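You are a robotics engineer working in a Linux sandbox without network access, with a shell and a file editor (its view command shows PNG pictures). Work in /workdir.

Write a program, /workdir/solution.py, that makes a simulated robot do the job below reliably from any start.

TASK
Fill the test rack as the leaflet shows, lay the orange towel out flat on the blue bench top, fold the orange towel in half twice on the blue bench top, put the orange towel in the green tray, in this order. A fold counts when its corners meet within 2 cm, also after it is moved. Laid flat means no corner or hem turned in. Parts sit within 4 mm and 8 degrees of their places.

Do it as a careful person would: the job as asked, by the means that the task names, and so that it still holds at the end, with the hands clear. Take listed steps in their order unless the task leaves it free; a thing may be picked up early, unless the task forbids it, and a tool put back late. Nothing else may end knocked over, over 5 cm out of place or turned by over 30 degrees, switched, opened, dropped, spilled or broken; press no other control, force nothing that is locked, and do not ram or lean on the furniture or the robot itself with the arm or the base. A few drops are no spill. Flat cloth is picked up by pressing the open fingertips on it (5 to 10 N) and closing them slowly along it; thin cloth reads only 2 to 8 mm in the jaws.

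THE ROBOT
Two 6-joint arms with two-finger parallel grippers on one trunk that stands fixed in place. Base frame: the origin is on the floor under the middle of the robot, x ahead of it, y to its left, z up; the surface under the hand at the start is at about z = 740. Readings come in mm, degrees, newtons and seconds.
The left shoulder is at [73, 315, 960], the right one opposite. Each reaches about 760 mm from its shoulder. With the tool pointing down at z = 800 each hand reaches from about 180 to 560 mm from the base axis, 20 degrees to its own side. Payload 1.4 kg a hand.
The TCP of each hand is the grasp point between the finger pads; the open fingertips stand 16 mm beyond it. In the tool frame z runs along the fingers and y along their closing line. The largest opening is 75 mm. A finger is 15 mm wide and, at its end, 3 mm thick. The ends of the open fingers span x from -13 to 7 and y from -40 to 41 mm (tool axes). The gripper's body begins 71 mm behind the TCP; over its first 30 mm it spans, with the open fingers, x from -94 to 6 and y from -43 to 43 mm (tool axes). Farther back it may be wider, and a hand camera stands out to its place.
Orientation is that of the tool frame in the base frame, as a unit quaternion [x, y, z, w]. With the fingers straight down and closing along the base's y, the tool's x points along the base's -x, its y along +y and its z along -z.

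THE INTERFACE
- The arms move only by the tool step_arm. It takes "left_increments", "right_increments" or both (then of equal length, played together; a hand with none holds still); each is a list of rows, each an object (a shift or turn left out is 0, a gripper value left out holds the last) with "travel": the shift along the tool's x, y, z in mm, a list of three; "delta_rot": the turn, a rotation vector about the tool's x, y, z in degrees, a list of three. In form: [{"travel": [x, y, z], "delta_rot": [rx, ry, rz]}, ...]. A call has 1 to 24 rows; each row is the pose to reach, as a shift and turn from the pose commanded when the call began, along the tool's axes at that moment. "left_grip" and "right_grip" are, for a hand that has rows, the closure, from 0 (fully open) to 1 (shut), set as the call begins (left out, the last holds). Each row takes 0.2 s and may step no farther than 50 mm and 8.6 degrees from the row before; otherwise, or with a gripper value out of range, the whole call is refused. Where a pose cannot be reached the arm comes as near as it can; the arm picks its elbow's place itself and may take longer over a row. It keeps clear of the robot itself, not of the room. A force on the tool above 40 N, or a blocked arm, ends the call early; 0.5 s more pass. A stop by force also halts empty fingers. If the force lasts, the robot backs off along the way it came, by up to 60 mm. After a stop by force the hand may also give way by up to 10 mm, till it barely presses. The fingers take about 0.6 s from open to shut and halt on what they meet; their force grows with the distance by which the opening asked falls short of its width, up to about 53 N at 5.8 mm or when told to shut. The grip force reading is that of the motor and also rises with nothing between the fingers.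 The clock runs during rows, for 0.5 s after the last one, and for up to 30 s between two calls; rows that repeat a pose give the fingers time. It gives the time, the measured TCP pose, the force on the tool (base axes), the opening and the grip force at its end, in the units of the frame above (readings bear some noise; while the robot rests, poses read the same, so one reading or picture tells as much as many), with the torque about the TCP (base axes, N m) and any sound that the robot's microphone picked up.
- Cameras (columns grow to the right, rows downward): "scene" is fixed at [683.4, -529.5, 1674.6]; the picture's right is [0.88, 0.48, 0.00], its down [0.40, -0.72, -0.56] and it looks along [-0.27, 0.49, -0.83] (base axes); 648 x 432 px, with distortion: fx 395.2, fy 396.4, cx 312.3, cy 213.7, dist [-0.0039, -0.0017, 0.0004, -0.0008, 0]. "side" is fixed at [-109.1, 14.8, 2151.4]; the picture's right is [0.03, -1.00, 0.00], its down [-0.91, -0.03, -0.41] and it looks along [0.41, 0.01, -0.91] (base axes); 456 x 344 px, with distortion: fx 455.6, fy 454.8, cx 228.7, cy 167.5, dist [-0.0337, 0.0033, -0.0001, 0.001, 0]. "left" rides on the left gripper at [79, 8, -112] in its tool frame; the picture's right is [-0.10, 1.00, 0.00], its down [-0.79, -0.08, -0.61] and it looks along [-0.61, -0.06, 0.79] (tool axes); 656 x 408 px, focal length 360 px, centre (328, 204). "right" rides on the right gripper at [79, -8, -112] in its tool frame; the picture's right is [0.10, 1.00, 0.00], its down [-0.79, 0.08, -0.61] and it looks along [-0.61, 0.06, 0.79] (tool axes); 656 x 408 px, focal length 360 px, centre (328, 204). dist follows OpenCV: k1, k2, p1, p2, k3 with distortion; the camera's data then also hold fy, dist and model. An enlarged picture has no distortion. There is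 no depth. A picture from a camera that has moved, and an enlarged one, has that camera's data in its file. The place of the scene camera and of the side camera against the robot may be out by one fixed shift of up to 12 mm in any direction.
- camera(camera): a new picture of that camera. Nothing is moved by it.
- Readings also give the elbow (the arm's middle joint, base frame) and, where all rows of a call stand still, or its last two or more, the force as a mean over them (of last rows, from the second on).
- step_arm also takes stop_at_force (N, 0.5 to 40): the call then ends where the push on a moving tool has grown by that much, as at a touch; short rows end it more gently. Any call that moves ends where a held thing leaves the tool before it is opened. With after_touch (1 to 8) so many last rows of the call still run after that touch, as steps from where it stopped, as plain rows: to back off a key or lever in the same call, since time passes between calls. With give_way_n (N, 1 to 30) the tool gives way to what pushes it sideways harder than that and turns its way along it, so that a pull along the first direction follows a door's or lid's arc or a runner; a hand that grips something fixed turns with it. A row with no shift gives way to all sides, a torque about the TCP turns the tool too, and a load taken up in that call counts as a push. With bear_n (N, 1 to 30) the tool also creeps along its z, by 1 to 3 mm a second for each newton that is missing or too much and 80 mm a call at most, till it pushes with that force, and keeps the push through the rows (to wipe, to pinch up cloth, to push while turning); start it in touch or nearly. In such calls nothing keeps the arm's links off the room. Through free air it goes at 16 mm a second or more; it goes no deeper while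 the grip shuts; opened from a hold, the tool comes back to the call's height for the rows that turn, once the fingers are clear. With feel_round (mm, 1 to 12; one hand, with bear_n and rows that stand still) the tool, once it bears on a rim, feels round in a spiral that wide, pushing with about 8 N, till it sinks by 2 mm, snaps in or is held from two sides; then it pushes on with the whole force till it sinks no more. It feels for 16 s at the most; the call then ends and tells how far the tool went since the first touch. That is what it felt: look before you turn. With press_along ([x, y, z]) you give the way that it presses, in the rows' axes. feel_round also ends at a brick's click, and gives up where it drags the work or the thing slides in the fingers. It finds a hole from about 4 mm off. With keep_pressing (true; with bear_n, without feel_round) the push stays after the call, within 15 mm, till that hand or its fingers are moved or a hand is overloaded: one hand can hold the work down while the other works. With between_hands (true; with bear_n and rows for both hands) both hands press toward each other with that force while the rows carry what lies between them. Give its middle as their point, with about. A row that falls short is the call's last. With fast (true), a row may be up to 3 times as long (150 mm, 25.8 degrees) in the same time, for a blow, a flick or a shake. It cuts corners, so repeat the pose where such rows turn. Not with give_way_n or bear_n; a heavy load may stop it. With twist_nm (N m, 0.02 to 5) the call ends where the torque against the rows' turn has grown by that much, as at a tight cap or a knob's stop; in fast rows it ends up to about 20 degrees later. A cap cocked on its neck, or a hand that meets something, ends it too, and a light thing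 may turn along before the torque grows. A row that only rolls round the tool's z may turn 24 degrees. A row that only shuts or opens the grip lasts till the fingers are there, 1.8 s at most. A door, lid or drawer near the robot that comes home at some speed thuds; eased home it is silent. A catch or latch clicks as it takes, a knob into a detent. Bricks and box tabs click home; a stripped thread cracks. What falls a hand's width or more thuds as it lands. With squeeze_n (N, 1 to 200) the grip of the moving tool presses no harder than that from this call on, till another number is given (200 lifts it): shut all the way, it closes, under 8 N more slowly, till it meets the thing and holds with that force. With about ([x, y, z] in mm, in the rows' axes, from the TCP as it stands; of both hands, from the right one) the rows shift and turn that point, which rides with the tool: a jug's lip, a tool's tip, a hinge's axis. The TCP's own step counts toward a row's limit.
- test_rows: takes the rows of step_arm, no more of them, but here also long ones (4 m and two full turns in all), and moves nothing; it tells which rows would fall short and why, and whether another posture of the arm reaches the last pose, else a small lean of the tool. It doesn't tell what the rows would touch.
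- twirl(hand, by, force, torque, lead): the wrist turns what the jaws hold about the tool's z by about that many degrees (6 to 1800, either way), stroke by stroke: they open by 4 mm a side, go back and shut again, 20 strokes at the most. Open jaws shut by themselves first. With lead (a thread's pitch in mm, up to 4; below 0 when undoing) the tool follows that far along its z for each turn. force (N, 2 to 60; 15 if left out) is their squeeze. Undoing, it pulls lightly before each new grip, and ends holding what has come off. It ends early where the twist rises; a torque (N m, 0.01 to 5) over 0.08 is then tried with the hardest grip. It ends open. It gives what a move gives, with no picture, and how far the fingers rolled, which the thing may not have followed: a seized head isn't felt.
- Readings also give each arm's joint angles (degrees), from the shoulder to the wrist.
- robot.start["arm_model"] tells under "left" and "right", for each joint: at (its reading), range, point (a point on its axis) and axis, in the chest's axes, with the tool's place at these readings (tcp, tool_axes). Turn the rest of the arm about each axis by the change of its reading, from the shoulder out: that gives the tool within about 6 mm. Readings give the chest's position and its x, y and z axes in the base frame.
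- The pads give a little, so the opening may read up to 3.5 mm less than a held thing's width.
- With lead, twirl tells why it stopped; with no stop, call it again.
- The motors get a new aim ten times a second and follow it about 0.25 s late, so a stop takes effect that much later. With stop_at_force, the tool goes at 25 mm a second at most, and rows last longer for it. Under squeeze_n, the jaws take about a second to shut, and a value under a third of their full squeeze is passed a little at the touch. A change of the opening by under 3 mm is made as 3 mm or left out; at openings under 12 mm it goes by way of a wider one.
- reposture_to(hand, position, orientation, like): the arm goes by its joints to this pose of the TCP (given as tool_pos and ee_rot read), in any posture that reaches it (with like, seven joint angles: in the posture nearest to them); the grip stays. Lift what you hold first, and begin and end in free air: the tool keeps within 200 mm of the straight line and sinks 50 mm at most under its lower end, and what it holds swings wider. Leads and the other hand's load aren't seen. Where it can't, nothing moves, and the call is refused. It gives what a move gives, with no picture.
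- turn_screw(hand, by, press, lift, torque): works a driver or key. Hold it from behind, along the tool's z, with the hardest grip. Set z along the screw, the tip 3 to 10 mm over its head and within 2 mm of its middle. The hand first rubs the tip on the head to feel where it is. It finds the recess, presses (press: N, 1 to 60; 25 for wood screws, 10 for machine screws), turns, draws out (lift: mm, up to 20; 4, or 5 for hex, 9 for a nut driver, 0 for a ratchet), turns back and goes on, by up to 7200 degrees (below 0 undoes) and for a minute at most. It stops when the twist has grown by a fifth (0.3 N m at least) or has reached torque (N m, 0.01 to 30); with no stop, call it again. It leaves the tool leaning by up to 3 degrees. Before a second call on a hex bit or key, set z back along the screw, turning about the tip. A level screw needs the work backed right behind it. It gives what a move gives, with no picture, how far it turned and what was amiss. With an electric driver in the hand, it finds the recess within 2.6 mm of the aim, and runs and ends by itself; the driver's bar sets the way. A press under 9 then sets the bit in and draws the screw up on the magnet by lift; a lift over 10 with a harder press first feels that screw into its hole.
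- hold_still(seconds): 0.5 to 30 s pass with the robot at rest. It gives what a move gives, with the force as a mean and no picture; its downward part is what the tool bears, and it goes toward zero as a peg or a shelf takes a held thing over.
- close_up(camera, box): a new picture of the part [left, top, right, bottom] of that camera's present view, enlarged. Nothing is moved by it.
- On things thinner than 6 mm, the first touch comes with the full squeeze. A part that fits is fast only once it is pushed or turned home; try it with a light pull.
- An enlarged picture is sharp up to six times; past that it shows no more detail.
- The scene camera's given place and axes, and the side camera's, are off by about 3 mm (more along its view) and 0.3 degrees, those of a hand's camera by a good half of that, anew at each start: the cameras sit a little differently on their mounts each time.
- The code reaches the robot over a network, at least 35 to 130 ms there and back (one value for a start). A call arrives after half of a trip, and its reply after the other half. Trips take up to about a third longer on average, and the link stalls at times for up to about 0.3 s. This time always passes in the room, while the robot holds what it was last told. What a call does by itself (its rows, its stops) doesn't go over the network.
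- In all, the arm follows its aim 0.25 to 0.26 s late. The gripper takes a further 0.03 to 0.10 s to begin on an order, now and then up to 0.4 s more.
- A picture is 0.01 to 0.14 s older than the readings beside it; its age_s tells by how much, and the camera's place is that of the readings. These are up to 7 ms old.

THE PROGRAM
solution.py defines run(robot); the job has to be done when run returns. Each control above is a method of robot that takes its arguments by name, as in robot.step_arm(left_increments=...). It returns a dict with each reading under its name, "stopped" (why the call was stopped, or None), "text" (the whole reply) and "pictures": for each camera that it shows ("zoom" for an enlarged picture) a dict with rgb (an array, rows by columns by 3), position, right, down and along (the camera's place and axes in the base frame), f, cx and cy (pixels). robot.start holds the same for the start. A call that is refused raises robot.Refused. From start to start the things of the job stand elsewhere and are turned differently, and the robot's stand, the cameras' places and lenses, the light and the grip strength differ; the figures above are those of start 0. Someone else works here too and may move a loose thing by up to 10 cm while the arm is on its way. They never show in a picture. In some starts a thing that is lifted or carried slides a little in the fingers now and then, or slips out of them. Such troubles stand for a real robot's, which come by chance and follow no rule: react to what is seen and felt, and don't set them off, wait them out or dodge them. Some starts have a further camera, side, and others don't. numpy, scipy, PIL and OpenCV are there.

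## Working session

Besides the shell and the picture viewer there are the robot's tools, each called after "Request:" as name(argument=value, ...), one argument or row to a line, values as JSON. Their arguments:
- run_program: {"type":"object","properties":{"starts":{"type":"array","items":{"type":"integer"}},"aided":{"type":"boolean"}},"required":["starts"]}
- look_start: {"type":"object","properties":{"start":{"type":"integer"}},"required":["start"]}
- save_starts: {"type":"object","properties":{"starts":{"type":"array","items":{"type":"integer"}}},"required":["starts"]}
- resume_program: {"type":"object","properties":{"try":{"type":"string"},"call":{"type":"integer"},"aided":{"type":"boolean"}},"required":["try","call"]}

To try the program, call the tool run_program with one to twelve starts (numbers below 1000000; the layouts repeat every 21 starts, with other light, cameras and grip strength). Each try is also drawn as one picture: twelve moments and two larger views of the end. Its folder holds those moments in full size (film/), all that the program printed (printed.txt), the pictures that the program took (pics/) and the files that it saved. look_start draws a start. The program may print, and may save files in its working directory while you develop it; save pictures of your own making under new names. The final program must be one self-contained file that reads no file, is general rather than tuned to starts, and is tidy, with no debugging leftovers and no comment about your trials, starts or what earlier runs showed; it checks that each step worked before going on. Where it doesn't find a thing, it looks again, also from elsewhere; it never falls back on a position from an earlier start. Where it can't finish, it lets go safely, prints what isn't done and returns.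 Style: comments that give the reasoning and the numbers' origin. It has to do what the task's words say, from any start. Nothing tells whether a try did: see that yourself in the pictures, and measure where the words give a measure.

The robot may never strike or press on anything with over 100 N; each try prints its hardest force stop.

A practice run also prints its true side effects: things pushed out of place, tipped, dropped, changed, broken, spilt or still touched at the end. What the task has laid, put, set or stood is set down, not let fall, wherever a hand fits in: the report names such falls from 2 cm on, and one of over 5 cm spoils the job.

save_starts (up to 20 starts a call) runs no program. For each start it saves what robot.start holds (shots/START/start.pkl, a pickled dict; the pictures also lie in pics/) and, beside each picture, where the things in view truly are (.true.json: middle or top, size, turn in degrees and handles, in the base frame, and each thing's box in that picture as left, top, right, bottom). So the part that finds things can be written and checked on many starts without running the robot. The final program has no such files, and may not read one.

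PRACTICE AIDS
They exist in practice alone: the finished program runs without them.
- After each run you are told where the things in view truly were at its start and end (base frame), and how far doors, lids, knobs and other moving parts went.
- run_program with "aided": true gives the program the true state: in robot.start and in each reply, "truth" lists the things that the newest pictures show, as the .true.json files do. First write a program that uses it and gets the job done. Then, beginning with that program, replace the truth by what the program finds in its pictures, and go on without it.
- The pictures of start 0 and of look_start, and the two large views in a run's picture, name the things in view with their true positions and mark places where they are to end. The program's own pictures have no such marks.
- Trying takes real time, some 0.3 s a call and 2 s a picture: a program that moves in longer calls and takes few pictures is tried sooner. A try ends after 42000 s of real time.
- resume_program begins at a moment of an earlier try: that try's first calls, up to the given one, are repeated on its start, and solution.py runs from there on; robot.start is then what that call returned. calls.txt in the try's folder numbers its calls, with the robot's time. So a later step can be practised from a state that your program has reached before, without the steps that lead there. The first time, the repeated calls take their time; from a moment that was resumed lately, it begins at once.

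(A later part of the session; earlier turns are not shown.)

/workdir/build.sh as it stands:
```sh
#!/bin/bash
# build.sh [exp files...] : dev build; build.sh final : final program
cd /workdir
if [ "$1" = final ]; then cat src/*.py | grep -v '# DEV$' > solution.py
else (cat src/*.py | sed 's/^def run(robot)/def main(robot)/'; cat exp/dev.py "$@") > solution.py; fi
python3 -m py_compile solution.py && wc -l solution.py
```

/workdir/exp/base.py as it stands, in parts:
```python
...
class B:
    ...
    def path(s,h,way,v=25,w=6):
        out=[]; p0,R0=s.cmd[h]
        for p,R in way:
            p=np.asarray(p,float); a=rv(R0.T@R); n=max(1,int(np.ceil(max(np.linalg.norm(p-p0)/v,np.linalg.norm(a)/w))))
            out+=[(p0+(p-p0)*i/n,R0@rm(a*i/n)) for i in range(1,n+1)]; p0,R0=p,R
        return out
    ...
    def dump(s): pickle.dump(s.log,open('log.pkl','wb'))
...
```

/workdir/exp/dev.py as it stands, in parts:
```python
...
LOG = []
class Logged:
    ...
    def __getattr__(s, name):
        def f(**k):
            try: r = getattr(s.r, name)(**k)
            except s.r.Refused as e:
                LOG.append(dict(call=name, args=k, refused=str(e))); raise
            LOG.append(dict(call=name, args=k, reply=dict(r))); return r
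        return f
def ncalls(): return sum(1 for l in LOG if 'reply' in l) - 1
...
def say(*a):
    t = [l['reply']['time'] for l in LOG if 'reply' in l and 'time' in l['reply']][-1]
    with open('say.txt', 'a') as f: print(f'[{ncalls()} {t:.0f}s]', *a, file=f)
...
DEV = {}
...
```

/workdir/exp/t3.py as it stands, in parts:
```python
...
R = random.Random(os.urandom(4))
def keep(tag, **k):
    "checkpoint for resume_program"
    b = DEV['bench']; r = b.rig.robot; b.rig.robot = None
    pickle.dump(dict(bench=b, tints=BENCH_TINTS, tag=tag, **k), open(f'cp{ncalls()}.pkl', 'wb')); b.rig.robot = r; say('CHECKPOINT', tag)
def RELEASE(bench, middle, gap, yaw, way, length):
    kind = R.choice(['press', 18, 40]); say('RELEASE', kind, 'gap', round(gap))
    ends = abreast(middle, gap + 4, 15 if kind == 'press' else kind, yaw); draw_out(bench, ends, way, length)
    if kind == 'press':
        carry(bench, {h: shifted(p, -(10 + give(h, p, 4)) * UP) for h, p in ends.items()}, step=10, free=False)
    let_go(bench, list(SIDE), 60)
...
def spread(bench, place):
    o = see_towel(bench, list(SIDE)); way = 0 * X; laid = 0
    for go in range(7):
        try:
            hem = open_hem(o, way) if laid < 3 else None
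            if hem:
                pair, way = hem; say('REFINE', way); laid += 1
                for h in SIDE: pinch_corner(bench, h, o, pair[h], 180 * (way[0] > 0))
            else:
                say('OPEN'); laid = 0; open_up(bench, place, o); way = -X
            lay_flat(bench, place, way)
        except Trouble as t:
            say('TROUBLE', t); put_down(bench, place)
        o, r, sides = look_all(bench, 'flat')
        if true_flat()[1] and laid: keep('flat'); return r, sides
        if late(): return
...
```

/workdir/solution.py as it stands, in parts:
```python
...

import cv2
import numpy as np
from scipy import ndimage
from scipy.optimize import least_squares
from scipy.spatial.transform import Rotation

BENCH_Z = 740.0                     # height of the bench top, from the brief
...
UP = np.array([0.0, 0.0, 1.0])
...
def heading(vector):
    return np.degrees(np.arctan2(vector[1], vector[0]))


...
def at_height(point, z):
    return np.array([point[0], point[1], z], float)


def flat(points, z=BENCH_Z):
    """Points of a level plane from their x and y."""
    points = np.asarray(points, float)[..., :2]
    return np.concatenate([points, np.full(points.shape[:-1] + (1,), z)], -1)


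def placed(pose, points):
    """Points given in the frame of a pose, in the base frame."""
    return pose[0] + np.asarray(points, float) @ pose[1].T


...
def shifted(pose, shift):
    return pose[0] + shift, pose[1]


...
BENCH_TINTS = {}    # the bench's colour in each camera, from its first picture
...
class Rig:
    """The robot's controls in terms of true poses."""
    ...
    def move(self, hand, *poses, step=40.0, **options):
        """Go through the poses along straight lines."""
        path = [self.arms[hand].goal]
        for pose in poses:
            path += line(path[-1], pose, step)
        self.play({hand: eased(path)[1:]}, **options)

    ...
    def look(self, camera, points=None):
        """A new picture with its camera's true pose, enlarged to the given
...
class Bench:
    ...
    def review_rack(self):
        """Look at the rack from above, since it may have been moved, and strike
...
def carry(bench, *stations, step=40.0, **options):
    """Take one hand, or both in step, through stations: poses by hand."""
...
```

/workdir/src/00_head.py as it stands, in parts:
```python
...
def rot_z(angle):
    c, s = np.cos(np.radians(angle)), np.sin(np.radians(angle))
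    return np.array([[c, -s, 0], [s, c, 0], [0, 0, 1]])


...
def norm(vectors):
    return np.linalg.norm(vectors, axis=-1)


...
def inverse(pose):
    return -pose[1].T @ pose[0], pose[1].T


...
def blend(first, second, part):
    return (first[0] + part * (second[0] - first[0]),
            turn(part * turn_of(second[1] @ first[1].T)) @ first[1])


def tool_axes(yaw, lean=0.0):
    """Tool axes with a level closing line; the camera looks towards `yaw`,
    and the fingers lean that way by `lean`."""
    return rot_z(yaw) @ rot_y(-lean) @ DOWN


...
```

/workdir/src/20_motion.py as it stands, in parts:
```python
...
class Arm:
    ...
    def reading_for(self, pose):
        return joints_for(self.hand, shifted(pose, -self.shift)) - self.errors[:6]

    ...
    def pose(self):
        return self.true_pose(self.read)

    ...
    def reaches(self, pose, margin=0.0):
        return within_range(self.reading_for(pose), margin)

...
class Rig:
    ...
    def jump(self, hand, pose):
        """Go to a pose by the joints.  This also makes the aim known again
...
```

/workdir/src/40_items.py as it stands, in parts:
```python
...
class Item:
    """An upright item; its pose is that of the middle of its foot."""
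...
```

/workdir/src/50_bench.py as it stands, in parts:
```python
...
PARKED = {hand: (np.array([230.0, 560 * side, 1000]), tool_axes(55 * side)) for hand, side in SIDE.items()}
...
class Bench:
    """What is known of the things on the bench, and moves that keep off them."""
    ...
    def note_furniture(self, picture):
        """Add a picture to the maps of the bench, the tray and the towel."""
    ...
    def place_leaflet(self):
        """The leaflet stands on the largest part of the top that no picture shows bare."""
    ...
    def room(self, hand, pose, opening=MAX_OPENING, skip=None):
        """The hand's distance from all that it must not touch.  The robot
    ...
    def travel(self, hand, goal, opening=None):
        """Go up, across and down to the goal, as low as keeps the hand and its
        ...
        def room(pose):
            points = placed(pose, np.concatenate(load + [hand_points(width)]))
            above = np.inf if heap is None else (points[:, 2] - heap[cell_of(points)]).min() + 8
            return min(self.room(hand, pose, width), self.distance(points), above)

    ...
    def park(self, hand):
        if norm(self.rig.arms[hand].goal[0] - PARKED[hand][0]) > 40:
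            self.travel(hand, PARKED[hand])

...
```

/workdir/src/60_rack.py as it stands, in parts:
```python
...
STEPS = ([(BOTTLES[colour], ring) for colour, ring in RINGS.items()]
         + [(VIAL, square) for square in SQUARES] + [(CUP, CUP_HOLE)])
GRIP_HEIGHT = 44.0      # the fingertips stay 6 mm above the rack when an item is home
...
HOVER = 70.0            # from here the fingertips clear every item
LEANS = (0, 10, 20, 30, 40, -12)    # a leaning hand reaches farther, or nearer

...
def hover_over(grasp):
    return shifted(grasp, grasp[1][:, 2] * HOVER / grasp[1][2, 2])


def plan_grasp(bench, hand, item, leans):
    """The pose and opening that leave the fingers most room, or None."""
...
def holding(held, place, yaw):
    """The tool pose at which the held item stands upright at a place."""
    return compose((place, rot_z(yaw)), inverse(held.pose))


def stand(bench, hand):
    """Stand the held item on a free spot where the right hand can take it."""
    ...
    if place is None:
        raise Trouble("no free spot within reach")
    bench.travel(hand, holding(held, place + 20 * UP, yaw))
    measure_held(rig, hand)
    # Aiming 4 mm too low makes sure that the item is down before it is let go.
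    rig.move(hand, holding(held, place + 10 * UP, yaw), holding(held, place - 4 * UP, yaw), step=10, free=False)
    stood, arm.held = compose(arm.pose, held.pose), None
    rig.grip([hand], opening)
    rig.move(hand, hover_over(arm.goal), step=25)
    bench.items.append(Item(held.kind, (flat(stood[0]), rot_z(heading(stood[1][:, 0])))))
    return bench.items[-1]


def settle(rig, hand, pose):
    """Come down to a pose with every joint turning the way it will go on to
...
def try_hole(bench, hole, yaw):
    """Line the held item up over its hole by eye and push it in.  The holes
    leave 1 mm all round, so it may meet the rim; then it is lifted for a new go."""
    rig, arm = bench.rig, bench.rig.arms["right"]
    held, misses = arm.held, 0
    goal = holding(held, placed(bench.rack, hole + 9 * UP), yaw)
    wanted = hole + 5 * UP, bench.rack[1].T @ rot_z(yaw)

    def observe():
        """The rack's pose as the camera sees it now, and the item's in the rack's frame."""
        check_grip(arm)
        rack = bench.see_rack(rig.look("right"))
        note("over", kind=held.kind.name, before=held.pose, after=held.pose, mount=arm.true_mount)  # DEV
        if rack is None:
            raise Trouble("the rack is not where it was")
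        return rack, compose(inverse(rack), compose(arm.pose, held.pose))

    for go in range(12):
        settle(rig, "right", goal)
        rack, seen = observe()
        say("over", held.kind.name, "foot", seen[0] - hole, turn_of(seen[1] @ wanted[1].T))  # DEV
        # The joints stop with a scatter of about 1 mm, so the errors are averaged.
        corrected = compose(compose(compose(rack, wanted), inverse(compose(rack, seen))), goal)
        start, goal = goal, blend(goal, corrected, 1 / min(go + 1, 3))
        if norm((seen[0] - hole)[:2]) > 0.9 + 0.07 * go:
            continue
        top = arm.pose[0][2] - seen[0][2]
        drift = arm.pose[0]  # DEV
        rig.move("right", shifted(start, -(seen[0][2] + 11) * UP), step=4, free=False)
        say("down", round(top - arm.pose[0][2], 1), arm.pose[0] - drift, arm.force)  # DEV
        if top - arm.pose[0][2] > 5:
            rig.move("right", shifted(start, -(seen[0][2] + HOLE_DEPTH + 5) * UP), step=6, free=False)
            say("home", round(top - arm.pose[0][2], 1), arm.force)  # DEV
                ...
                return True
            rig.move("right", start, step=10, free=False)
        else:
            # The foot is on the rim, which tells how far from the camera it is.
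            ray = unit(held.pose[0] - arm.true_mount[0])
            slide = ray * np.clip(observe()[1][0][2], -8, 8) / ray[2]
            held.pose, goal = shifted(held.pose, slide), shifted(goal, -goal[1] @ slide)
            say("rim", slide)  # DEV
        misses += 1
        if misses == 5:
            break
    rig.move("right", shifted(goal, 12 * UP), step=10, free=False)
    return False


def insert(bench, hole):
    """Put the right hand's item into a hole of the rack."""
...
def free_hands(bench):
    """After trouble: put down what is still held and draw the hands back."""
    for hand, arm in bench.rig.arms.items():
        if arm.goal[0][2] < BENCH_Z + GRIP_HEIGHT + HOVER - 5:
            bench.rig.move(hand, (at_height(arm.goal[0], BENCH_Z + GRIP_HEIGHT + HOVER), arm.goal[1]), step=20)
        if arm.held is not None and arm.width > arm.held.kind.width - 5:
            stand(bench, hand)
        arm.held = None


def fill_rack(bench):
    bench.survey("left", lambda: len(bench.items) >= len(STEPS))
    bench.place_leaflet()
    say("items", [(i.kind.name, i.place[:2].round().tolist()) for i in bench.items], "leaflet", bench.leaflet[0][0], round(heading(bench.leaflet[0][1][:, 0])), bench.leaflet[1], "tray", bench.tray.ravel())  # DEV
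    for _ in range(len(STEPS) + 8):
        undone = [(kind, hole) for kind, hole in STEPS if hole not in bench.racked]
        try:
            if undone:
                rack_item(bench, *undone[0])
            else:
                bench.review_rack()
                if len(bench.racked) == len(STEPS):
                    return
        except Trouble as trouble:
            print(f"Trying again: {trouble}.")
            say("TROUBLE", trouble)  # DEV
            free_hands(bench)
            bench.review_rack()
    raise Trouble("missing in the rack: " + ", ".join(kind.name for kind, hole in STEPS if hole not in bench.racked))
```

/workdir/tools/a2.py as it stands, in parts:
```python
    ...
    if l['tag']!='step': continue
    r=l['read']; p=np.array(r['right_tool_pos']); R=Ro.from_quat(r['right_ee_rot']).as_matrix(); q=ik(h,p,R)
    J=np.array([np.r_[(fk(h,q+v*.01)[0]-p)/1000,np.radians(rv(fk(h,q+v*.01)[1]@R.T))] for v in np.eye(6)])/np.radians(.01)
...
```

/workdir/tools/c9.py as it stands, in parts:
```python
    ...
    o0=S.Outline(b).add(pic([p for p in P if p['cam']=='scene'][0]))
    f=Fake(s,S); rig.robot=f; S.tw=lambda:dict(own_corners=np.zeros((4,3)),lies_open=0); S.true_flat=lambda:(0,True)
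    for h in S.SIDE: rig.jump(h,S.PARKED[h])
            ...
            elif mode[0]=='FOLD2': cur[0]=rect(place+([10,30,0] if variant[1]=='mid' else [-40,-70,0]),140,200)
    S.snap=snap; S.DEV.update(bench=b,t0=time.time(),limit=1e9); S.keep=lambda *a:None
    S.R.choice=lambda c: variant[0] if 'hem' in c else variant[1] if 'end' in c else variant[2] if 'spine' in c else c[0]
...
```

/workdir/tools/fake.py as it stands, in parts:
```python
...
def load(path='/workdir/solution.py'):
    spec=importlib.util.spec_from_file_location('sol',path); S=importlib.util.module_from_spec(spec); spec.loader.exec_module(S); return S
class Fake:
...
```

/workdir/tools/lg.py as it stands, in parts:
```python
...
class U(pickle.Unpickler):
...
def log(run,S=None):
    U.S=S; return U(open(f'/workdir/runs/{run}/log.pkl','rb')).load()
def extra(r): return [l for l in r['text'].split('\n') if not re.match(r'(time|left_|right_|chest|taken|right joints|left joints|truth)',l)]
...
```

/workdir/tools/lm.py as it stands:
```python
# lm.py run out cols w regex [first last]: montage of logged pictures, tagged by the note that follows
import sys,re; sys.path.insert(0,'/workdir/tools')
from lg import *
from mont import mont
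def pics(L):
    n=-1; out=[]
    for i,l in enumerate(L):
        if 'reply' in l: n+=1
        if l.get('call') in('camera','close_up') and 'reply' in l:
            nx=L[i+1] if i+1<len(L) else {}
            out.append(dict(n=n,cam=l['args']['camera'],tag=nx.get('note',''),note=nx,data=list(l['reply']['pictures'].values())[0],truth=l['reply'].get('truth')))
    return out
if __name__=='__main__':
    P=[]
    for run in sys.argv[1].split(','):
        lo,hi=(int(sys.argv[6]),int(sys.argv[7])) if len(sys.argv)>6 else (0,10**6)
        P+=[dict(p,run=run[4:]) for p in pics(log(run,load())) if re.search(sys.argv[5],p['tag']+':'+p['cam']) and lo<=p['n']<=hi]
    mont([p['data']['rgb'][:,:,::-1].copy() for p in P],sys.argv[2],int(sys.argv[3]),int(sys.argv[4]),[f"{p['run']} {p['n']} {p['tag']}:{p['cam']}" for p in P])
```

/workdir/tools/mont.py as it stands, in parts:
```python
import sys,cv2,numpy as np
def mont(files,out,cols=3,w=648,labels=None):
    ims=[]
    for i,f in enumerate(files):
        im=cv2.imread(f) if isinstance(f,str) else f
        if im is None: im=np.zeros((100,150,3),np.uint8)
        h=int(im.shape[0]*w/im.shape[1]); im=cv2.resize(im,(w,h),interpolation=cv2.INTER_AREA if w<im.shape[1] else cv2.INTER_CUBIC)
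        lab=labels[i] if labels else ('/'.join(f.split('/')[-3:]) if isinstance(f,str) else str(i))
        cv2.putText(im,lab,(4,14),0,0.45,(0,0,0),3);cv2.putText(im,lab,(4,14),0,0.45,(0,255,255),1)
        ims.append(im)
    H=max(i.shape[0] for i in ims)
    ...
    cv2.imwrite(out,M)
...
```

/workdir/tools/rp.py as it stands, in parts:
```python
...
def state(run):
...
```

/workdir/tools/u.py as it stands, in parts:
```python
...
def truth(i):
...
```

View /workdir/v/p.png

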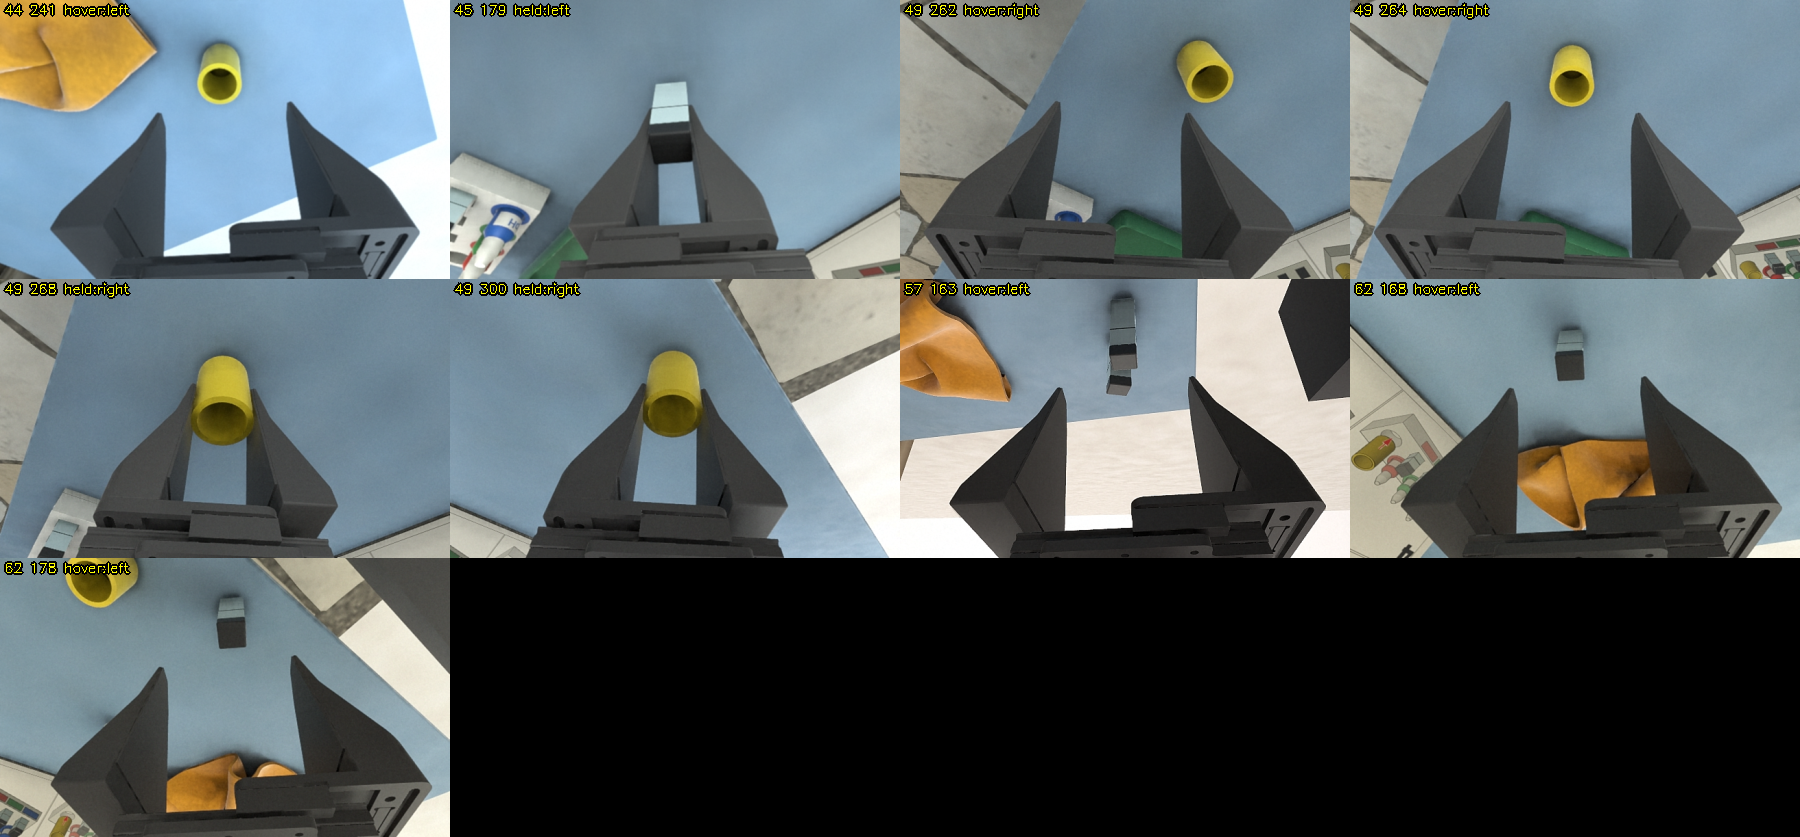

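```bash
cd /workdir; cat > tools/g1.py <<'E'
from rp import *
import itertools
S,L,rig,P,pic,r=state('014_start55'); b=S.Bench(rig); b.rack=(r,S.rot_z(0)); S.say=S.note=lambda *a,**k:None
for p in P[:22]:
    if p['data']['f']<600: b.note_furniture(pic(p))
b.place_leaflet()
for h,a in rig.arms.items(): a.target=a.reading_for(S.PARKED[h])
arm=rig.arms['left']; print(arm.errors)
it=S.Item(S.VIAL,(np.array([194,238,740.]),S.rot_z(86)))
for hand in S.SIDE:
  arm=rig.arms[hand]
  for yaw in range(-180,180,15):
    row=[]
    for lean in (-35,-24,-12,0,10,20,30):
        g=it.place+44*S.UP,S.tool_axes(yaw,lean); w=[S.blend(g,S.hover_over(g),k) for k in (0,.15,.4,1)]
        ok=[arm.reaches(p,2) for p in w]; row.append(f"{''.join('ry'[o] for o in ok)} {min(b.room(hand,p,36,it) for p in w):4.0f}")
    if any('yyy' in x for x in row): print(hand,f'{yaw:5d}',' | '.join(row), np.int32(arm.reading_for((it.place+44*S.UP,S.tool_axes(yaw)))))
E
python3 tools/g1.py; python3 - <<'E'
import sys; sys.path.insert(0,'/workdir/tools')
from lm import *
S=load(); L=log('014_start44',S); n=-1
for l in L:
    if 'reply' in l:
        n+=1
        if 240<=n<=256: print(n,l['call'],l['reply'].get('left_grip_width'),l['reply'].get('left_gripper_force'),[t['centre'] for t in l['reply'].get('truth') or [] if 'cup' in t['name']],extra(l['reply'])[:1] if 'step' in l['call'] else '')
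import u,glob,json
m=[]
for i in range(40):
    for t in u.truth(i):
        if t['name'].startswith('sample') or 'bottle' in t['name']: m.append((round(t['centre'][0]),round(t['centre'][1]),i,t['name'][-4:]))
print(sorted(set((a,b,d) for a,b,c,d in m))[:12])
E
```

```text
[-0.2  0.1  0.1  2.4  2.3 -1.5  1.2 -1.7 -0.8  0.  -0.1  0.1 -3.   2.9 -0.4]
left  -150 yyyy   -8 | rryy   -8 | rryy   -8 | ryyy   -8 | rrrr   -8 | rrrr   -8 | rrrr   -8 [ -42  -14  167   25   -2 -106]
left  -135 yyyy   -8 | yyyy   -8 | yyyy   -8 | yyyy   -8 | yyyy   -8 | rrrr   -8 | rrrr   -8 [-42 -11 164  24  -2 -90]
left  -120 yyyy   -8 | yyyy   -8 | yyyy   -8 | yyyy   -8 | yyyy   -8 | yyyr   -8 | rrrr   -8 [-42  -8 162  23  -2 -75]
left  -105 yyyy   -8 | yyyy   -8 | yyyy   -8 | yyyy   -8 | yyyy   -8 | yyyy   -8 | yyyr   -8 [-40  -5 160  22  -2 -62]
left   -90 yyyy   -8 | yyyy   -8 | yyyy   -8 | yyyy   -8 | yyyy   -8 | yyyy   -8 | ryyy   -8 [-38  -3 158  22  -2 -49]
left   -75 yyyy   -8 | yyyy   -8 | yyyy   -8 | yyyy   -8 | yyyy   -8 | rryy   -8 | rrry   -8 [-35  -1 156  22  -2 -37]
left   -60 yyyy   -4 | yyyy   -8 | yyyy   -8 | yyyy   -8 | yyyy   -8 | rryy   -8 | rrry   -8 [-32   0 155  22  -2 -25]
left   -45 yyyy    7 | yyyy    3 | yyyy   -8 | yyyy   -8 | yyyy   -8 | rrry   -8 | rrry   -8 [-29   0 154  22  -2 -13]
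left   -30 yyyy   16 | yyyy   12 | yyyy   -5 | yyyy   -8 | yyyy   -8 | rrry   -8 | rrrr   -8 [-25   1 153  22  -2  -2]
left   -15 yyyy   25 | yyyy   13 | yyyy   -8 | yyyy   -8 | yyyy   -8 | rrry   -8 | rrrr   -8 [-22   1 153  22  -2   8]
left     0 yyyy   31 | yyyy   12 | yyyy   -8 | yyyy   -8 | yyyy   -8 | rrry   -8 | rrry   -8 [-18   0 154  22  -2  20]
left    15 yyyy   25 | yyyy   17 | yyyy    3 | yyyy   -5 | yyyy   -7 | rryy   -8 | rrry   -8 [-15   0 155  22  -2  31]
left    30 yyyy   18 | yyyy   13 | yyyy    8 | yyyy   -4 | yyyy   -8 | ryyy   -8 | rryy   -8 [-12  -1 157  22  -2  43]
left    45 yyyy   10 | yyyy    6 | yyyy   -2 | yyyy   -8 | yyyy   -8 | yyyy   -8 | yyyy   -8 [ -9  -3 158  22  -2  56]
left    60 yyyy    2 | yyyy   -3 | yyyy   -8 | yyyy   -8 | yyyy   -8 | yyyy   -8 | yyrr   -8 [ -7  -6 160  22  -2  69]
left    75 yyyy   -8 | yyyy   -8 | yyyy   -8 | yyyy   -8 | yyyy   -8 | yyrr   -8 | rrrr   -8 [ -6  -9 163  23  -2  82]
left    90 yyyy   -8 | yyyy   -8 | ryyy   -8 | yyyy   -8 | rrrr   -8 | rrrr   -8 | rrrr   -8 [ -6 -12 165  24  -2  97]
right  -165 yyyy   -8 | yyyy   -8 | yyyy   -8 | rrrr   -8 | rrrr   -8 | rrrr   -8 | rrrr   -8 [ 82  75  27  71   0 111]
right   -30 yyyy   -3 | yyyr   -8 | rrrr   -8 | rrrr  -19 | rrrr  -48 | rrrr  -56 | rrrr  -33 [  74   82   13   78    0 -104]
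right    15 rrrr   -8 | rrrr   -8 | rrrr   -8 | rrrr   -8 | rrrr   -8 | rrrr   -8 | yyyy   -8 [ 74  83  13  78   0 -60]
right    30 rrrr   -8 | rrrr   -8 | rrrr   -8 | rrrr   -8 | rrrr   -8 | yyyy   -8 | yyyy   -8 [ 75  83  13  77   0 -45]
right    45 rrrr   -8 | rrrr   -8 | rrrr   -8 | rrrr   -8 | rrrr   -8 | yyyy   -8 | yyyy   -8 [ 76  83  13  77   0 -31]
right    60 rrrr   -8 | rrrr   -8 | rrrr   -8 | rrrr   -8 | rrrr   -8 | yyyy   -8 | yyyy   -8 [ 77  83  13  77   0 -17]
right    75 rrrr   -8 | rrrr   -8 | rrrr   -8 | rrrr   -8 | rrrr   -8 | yyyy   -8 | yyyy   -8 [78 83 13 77  0 -3]
right    90 rrrr   -8 | rrrr   -8 | rrrr   -8 | rrrr   -8 | rrrr   -8 | yyyy   -8 | yyyy   -8 [79 83 13 77  0 10]
right   105 rrrr   -8 | rrrr   -9 | rrrr  -10 | rrrr   -8 | rrrr   -8 | yyyy   -8 | yyyy   -8 [80 83 13 77  0 24]
right   120 rrrr  -33 | rrrr  -32 | rrrr  -33 | rrrr  -17 | rrrr   -8 | yyyy   -8 | yyyy   -8 [81 83 13 77  0 38]
right   135 rrrr  -57 | rrrr  -56 | rrrr  -51 | rrrr  -26 | rrrr   -8 | rrrr   -8 | yyyy   -8 [82 83 13 78  0 52]
240 step_arm 75.0 0.1 [[356.0, 570.0, 765.0]] []
241 camera None None [[356.0, 570.0, 765.0]] 
242 step_arm 56.0 0.0 [[411.0, 567.0, 765.0]] []
243 step_arm 21.0 0.0 [[411.0, 567.0, 765.0]] []
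244 step_arm 56.0 0.0 [[411.0, 567.0, 765.0]] []
245 step_arm 56.0 0.1 [[411.0, 567.0, 765.0]] []
246 step_arm 56.0 0.0 [[411.0, 567.0, 765.0]] []
247 step_arm 56.0 0.2 [[411.0, 567.0, 765.0]] []
248 camera None None [[411.0, 567.0, 765.0]] 
249 step_arm 56.0 0.2 [[411.0, 567.0, 765.0]] []
250 step_arm 75.0 0.0 [[411.0, 567.0, 765.0]] []
251 camera None None [[411.0, 567.0, 765.0]] 
252 step_arm 75.0 0.1 [[411.0, 567.0, 765.0]] []
253 camera None None [[411.0, 567.0, 765.0]] 
254 step_arm 56.0 0.0 [[411.0, 567.0, 765.0]] []
255 step_arm 32.5 24.8 [[410.0, 569.0, 765.0]] []
256 step_arm 32.5 25.1 [[410.0, 569.0, 782.0]] []
[(194, 238, 'vial'), (218, 647, 'vial'), (225, 126, 'ttle'), (244, 227, 'vial'), (246, 306, 'ttle'), (250, 183, 'vial'), (253, 317, 'vial'), (256, 543, 'vial'), (258, 400, 'vial'), (259, 460, 'vial'), (262, 305, ' cup'), (263, 638, 'ttle')]
```

```bash
cd /workdir; cat > tools/g2.py <<'E'
from rp import *
S=load(); rows=[]
for s in sys.argv[2].split(','):
    run=f'{sys.argv[1]}_start{s}'; L=log(run,S); P={p['n']:p for p in pics(L)}; T=open(f'runs/{run}/say.txt').read().split('\n'); out=[]; cur=[]
    for i,t in enumerate(T):
        m=re.match(r'\[(\d+) \d+s\] over (.*) foot \[([^\]]*)\]',t)
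        if m:
            p=P[int(m[1])]; e=np.array(m[3].split(),float); tr=p['truth']
            rk=[t for t in tr if t['name']=='test rack'][0]; c=np.array(rk['centre'][:2])
            it=max([t for t in tr if t['name'].startswith('sample') or 'bottle' in t['name']],key=lambda t:t['centre'][2]-(36 if 'bottle' in t['name'] else 30 if 'vial' in t['name'] else 25))
            loc=(np.array(it['centre'][:2])-c)@S.rot_z(rk['yaw']+90)[:2,:2]; h=min([h for _,h in S.STEPS],key=lambda h:S.norm(loc-h))
            cur.append(loc-h-e[:2]); rows.append((m[2].split()[-1],*(loc-h-e[:2])))
        if '] rim' in t: cur and out.append('r')
        if '] home' in t: out.append(f"{rows[-1][0][0]}{np.mean(cur,0)}"); cur=[]
    print(s,' '.join(out))
for k in('bottle','vial','cup'):
    a=np.array([r[1:] for r in rows if r[0]==k]); print(k,len(a),np.round(np.median(a,0),2),np.round(a.std(0),2))
E
python3 tools/g2.py 014 42,43,44,45,47,49,51,55,57,58,60,62
```

```text
42 b[-1.4 -0.2] b[-0.2  0. ] b[-0.9  0.2] r v[-1.3 -0.7] v[-1.2 -0.7] r r v[-1.9 -0.8] c[-1.1  0.5]
43 b[-0.5 -0.6] b[-0.3 -0.7] b[-0.5 -0.2] v[-1.1 -0.2] v[-1.3  0.1] v[-2.  -1.1] c[-0.8 -0.6]
44 b[-1.  0.] b[-1.1  0.5] b[-0.5  0. ] v[-1.2  0.1] r v[-1.  -0.2] r v[-1.5  0.2] r c[-1.3 -0.2]
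45 b[1.  0.3] b[-0.7  2.4] r r r b[-1.6  2.5] r v[-1.7 -0.2] v[-1.6 -0.3] v[-1.  -0.2] c[-1.1  2.1]
47 r b[-2.3 -0.5] b[-1.3  2.4] b[-2.1  2.5] v[-1.6 -0.5] r v[-0.7  2.4] r v[-2.7 -0.1] c[-1.6  3.1]
49 r b[-2.3 -0.4] r b[-1.1  1.9] r b[-1.4  2.3] r v[-2.5  0. ] r v[-2.2 -0.3] v[-2.3 -1.1] r r r r r r r r c[-2.8  4.2]
51 b[-2.3 -0. ] b[ 0.7 -0.5] r b[-0.8  2.2] r v[-2.1 -0.1] v[-1.8 -0.5] r r r r r r v[-2.  -0.5] c[-1.2  3.4]
55 b[-0.9  0.6] b[-0.7  1.3] b[-0.7  1.8] v[-1.7  0.1] v[-1.4  0.3]
57 b[-1.4 -0.6] b[-0.9  0.8] b[-0.6  0.5] v[-1.4 -0.3] v[-1.6 -0.4] r v[-1.8 -0.5] c[-1.   0.9]
58 b[-1.1 -0.1] b[-0.5  1.1] b[-0.5  1.3] r r r r r v[-0.9  1.4] v[-0.7  0.6] r v[-1.8 -0.7] r c[-1.7  1.5]
60 b[-1.7 -0.5] b[ 0.7 -0.5] r b[-0.2  1.2] r v[-2.6 -0.4] v[-1.3  0.1] v[-2.2 -0.5] c[-1.2  2. ]
62 b[-1.5 -0.5] b[-0.1  0.9] b[-0.3  0.5] v[-2.1 -0.5] r r v[-1.6 -0.1] r v[-1.9 -0.4] c[-1.6  2.9]
bottle 119 [-0.9  0.4] [0.8 1.1]
vial 155 [-1.6 -0.2] [0.7 0.9]
cup 46 [-1.6  2. ] [1. 2.]
```

```bash
cd /workdir; df -h . | tail -1; du -sh runs; python3 - <<'E'
def sub(path, a, b):
    s=open(path).read(); assert s.count(a)==1,(path,a,s.count(a)); open(path,'w').write(s.replace(a,b))
r='src/60_rack.py'
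sub(r,"LEANS = (0, 10, 20, 30, 40, -12) ","LEANS = (0, 10, 20, 30, 40, -12, -24) ")
sub(r,"    rig.move(hand, hover_over(arm.goal), step=25)\n    bench.items.append(Item(held.kind, (flat(stood[0]), rot_z(heading(stood[1][:, 0])))))\n",
"    bench.items.append(Item(held.kind, (flat(stood[0]), rot_z(heading(stood[1][:, 0])))))\n    carry(bench, {hand: hover_over(arm.goal)}, step=25)\n")
sub(r,"            bench.rig.move(hand, (at_height(arm.goal[0], BENCH_Z + GRIP_HEIGHT + HOVER), arm.goal[1]), step=20)",
"            carry(bench, {hand: (at_height(arm.goal[0], BENCH_Z + GRIP_HEIGHT + HOVER), arm.goal[1])}, step=20, free=False)")
sub(r,'''    leave 1 mm all round, so it may meet the rim; then it is lifted for a new go."""
    rig, arm = bench.rig, bench.rig.arms["right"]
    held, misses = arm.held, 0
    goal = holding(held, placed(bench.rack, hole + 9 * UP), yaw)
    wanted = hole + 5 * UP, bench.rack[1].T @ rot_z(yaw)
''','''    leave 1 mm all round, so it may meet the rim; then it is lifted for a new go
    a little aside, first along the camera's view, where the eye is least sure."""
    rig, arm = bench.rig, bench.rig.arms["right"]
    held, looks = arm.held, 0
    goal = holding(held, placed(bench.rack, hole + 9 * UP), yaw)
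    wanted = hole + 5 * UP, bench.rack[1].T @ rot_z(yaw)
    asides = list(flat([(0.3, 0), (0.9, 0), (2, 0), (-1, 0), (0.9, 1.3), (0.9, -1.3), (3, 0), (-2, 0)], 0) @ wanted[1].T)
''')
sub(r,'''    for go in range(12):
        settle(rig, "right", goal)''','''    for go in range(24):
        wanted, looks = (hole + asides[0] + 5 * UP, wanted[1]), looks + 1
        settle(rig, "right", goal)''')
sub(r,"        if norm((seen[0] - hole)[:2]) > 0.9 + 0.07 * go:","        if norm((seen[0] - wanted[0])[:2]) > 0.8 + 0.1 * looks:")
sub(r,'''        misses += 1
        if misses == 5:
            break
''','''        tried, looks = asides.pop(0), 0
        if not asides:
            break
        goal = shifted(goal, rack[1] @ (asides[0] - tried))
''')
sub(r,'''    for _ in range(len(STEPS) + 8):
        undone = [(kind, hole) for kind, hole in STEPS if hole not in bench.racked]
        try:
            if undone:''','''    troubled = False
    for _ in range(len(STEPS) + 10):
        try:
            if troubled:
                free_hands(bench)
                bench.review_rack()
            undone, troubled = [(kind, hole) for kind, hole in STEPS if hole not in bench.racked], False
            if undone:''')
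sub(r,'''            say("TROUBLE", trouble)  # DEV
            free_hands(bench)
            bench.review_rack()
''','''            say("TROUBLE", trouble)  # DEV
            troubled = True
''')
d='exp/dev.py'
sub(d,"            LOG.append(dict(call=name, args=k, reply=dict(r))); return r","""            q = dict(r)
            if q.get('pictures'): q['pictures'] = {c: dict(p, rgb=cv2.imencode('.jpg', p['rgb'], [cv2.IMWRITE_JPEG_QUALITY, 96, cv2.IMWRITE_JPEG_SAMPLING_FACTOR, cv2.IMWRITE_JPEG_SAMPLING_FACTOR_444])[1].tobytes()) for c, p in q['pictures'].items()}
            LOG.append(dict(call=name, args=k, reply=q)); return r""")
open(d,'a').write('''
class Saver(pickle.Pickler):
    def persistent_id(s, o): return o.__name__ if isinstance(o, type) and globals().get(o.__name__) is o else None
class Loader(pickle.Unpickler):
    def persistent_load(s, n): return globals()[n]
def keep(tag, **k):
    "checkpoint for resume_program"
    b = DEV['bench']; r = b.rig.robot; b.rig.robot = None
    try:
        with open(f'cp{ncalls() + DEV.get("base", 0)}.pkl', 'wb') as f: Saver(f).dump(dict(bench=b, tints=BENCH_TINTS, tag=tag, **k))
        say('CHECKPOINT', tag)
    except Exception as e: say('no checkpoint', e)
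    b.rig.robot = r
def restore(robot, path):
    c = Loader(open(path, 'rb')).load(); b = c['bench']; b.rig.robot = robot; BENCH_TINTS.update(c['tints'])
    DEV.update(rig=b.rig, t0=time.time(), bench=b); return b
''')
t=open('exp/t3.py').read(); a=t.index('def keep'); b=t.index('def RELEASE'); t=t[:a]+t[b:]
t=t.replace("        except Trouble as t:\n            say('TROUBLE', t); put_down","        except Exception as t:\n            say('TROUBLE', t if isinstance(t, Trouble) else traceback.format_exc()[-600:]); put_down")
open('exp/t3.py','w').write(t)
sub('tools/lg.py',"    U.S=S; return U(open(f'/workdir/runs/{run}/log.pkl','rb')).load()","""    import cv2
    U.S=S; L=U(open(f'/workdir/runs/{run}/log.pkl','rb')).load()
    for l in L:
        for p in ((l.get('reply') or {}).get('pictures') or {}).values():
            if isinstance(p['rgb'],bytes): p['rgb']=cv2.imdecode(np.frombuffer(p['rgb'],np.uint8),1)
    return L""")
E
./build.sh exp/t3.py; sed -n '/^def try_hole/,/^def insert/p' src/60_rack.py; cat > /tmp/t.py <<'E'
import runpy,sys,os,pickle,numpy as np
sys.path.insert(0,'/workdir/tools'); from fake import Fake
G=runpy.run_path('/workdir/solution.py'); import types; G=G['run'].__globals__; S=types.SimpleNamespace(**G)
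os.makedirs('/tmp/fake',exist_ok=True); os.chdir('/tmp/fake'); open('say.txt','w')
f=S.Logged(Fake(0,S)); b=S.Bench(S.Rig(f)); S.DEV['bench']=b; b.rig.look('scene').colours; b.racked={h:S.Item(k,(np.zeros(3),np.eye(3))) for k,h in S.STEPS}
S.keep('x'); print(open('say.txt').read(), os.path.getsize('cp1.pkl')); c=S.restore(f,'cp1.pkl'); print(c.rig.arms['left'].pose, len(pickle.dumps(S.LOG[1:])))
E
python3 /tmp/t.py
```

```text
/dev/vda        252G  6.0G   76G   8% /
4.4G	runs
2142 solution.py
def try_hole(bench, hole, yaw):
    """Line the held item up over its hole by eye and push it in.  The holes
    leave 1 mm all round, so it may meet the rim; then it is lifted for a new go
    a little aside, first along the camera's view, where the eye is least sure."""
    rig, arm = bench.rig, bench.rig.arms["right"]
    held, looks = arm.held, 0
    goal = holding(held, placed(bench.rack, hole + 9 * UP), yaw)
    wanted = hole + 5 * UP, bench.rack[1].T @ rot_z(yaw)
    asides = list(flat([(0.3, 0), (0.9, 0), (2, 0), (-1, 0), (0.9, 1.3), (0.9, -1.3), (3, 0), (-2, 0)], 0) @ wanted[1].T)

    def observe():
        """The rack's pose as the camera sees it now, and the item's in the rack's frame."""
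        check_grip(arm)
        rack = bench.see_rack(rig.look("right"))
        note("over", kind=held.kind.name, before=held.pose, after=held.pose, mount=arm.true_mount)  # DEV
        if rack is None:
            raise Trouble("the rack is not where it was")
        return rack, compose(inverse(rack), compose(arm.pose, held.pose))

    for go in range(24):
        wanted, looks = (hole + asides[0] + 5 * UP, wanted[1]), looks + 1
        settle(rig, "right", goal)
        rack, seen = observe()
        say("over", held.kind.name, "foot", seen[0] - hole, turn_of(seen[1] @ wanted[1].T))  # DEV
        # The joints stop with a scatter of about 1 mm, so the errors are averaged.
        corrected = compose(compose(compose(rack, wanted), inverse(compose(rack, seen))), goal)
        start, goal = goal, blend(goal, corrected, 1 / min(go + 1, 3))
        if norm((seen[0] - wanted[0])[:2]) > 0.8 + 0.1 * looks:
            continue
        top = arm.pose[0][2] - seen[0][2]
        drift = arm.pose[0]  # DEV
        rig.move("right", shifted(start, -(seen[0][2] + 11) * UP), step=4, free=False)
        say("down", round(top - arm.pose[0][2], 1), arm.pose[0] - drift, arm.force)  # DEV
        if top - arm.pose[0][2] > 5:
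            rig.move("right", shifted(start, -(seen[0][2] + HOLE_DEPTH + 5) * UP), step=6, free=False)
            say("home", round(top - arm.pose[0][2], 1), arm.force)  # DEV
            if top - arm.pose[0][2] > HOLE_DEPTH - 6:
                return True
            rig.move("right", start, step=10, free=False)
        else:
            # The foot is on the rim, which tells how far from the camera it is.
            ray = unit(held.pose[0] - arm.true_mount[0])
            slide = ray * np.clip(observe()[1][0][2], -8, 8) / ray[2]
            held.pose, goal = shifted(held.pose, slide), shifted(goal, -goal[1] @ slide)
            say("rim", slide)  # DEV
        tried, looks = asides.pop(0), 0
        if not asides:
            break
        goal = shifted(goal, rack[1] @ (asides[0] - tried))
    rig.move("right", shifted(goal, 12 * UP), step=10, free=False)
    return False


def insert(bench, hole):
[1 0s] CHECKPOINT x
 7038442
(array([209.8, 516.3, 970.1]), array([[-1., -0., -0.],
       [-0.,  1.,  0.],
       [ 0.,  0., -1.]])) 135865
```

```bash
cd /workdir; cat > /tmp/t.py <<'E'
import sys; sys.path.insert(0,'/workdir/tools')
from rp import *
from fake import Fake
S,L,rig,P,pic,r=state('014_start55'); b=S.Bench(rig); b.rack=(r,S.rot_z(0)); S.note=lambda *a,**k:None; S.say=lambda *a:print(*a) if a[0] in('over',) else None
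for p in P[:22]:
    if p['data']['f']<600: b.note_furniture(pic(p))
b.place_leaflet(); f=Fake(55-42,S); rig.robot=f
for h in S.SIDE: rig.jump(h,S.PARKED[h])
it=S.Item(S.VIAL,(np.array([194,238,740.]),S.rot_z(86))); g=S.plan_grasp(b,'left',it,S.LEANS); print(g)
a=rig.arms['left']; b.travel('left',S.hover_over(g[0])); rig.move('left',g[0]); a.held=S.Item(S.VIAL,(S.placed(S.inverse(a.pose),it.place),g[0][1].T@it.pose[1])); S.measure_held=lambda *a:None
print(S.stand(b,'left').place); b.park('left')
a=rig.arms['right']; a.held=S.Item(S.VIAL,(np.array([0,0,44.]),S.DOWN)); S.check_grip=lambda a:None; rig.look=lambda *a:None; b.see_rack=lambda *a:b.rack
old=f.rep
def rep():
    r=old(); r['right_tool_pos'][2]=max(r['right_tool_pos'][2],812); return r
f.rep=rep; print(S.try_hole(b,S.flat((-22,69),0),0))
E
python3 /tmp/t.py | cut -c1-120; sed -i 's/; S.keep=lambda \*a:None//' tools/c9.py; sed -i 's/^    f=Fake(s,S); rig.robot=f;/    f=Fake(s,S); rig.robot=f; S.ncalls=lambda:0;/' tools/c9.py; python3 tools/c9.py 7:mid,end,ends 2>&1 | tail -12 | cut -c1-200
```

```text
((array([194., 238., 784.]), array([[-0.9,  0.1, -0.4],
       [ 0.1,  1. ,  0. ],
       [ 0.4,  0. , -0.9]])), 42.0)
[239.7  42.7 740. ]
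over vial foot [-0.4 -6.6  1.5] [-1.4  0.3 -1.1]
over vial foot [ 0.3 -0.1  5. ] [ 0.  0. -0.]
over vial foot [ 0.8 -0.   5. ] [ 0.  0. -0.]
over vial foot [ 1.9 -0.   5. ] [ 0.  0. -0.]
over vial foot [-1. -0.  5.] [-0. -0. -0.]
over vial foot [0.9 1.3 5. ] [ 0.  0. -0.]
over vial foot [ 0.8 -1.3  5. ] [ 0.  0. -0.]
over vial foot [ 3. -0.  5.] [ 0.  0. -0.]
over vial foot [-2.  0.  5.] [-0. -0. -0.]
False
FOLD1 mid 56
   took [([449, 260, 759], 0), ([448, -92, 760], 0)] 115 [30, 30]
   hang [([545, 265, 884], 0), ([545, -95, 883], 12)] 133 [123, 123]
   laid [([399, 265, 754], 0), ([399, -95, 755], 0)] 123 [25, 25]
FOLD2 end 56 0
   took [([459, 262, 765], 0), ([228, -558, 984], 0)] 519 [35, 147]
   laid [([459, -44, 772], 8), ([228, -558, 984], 0)] 342 [41, 147]
TRANSFER ends 56
   took [([228, 558, 984], 0), ([410, -58, 772], 0)] 385 [147, 43]
   hang [([228, 558, 984], 0), ([582, -203, 1009], 34)] 515 [147, 180]
   laid [([228, 558, 984], 0), ([582, -375, 785], 14)] 523 [147, 14]
300.2
```

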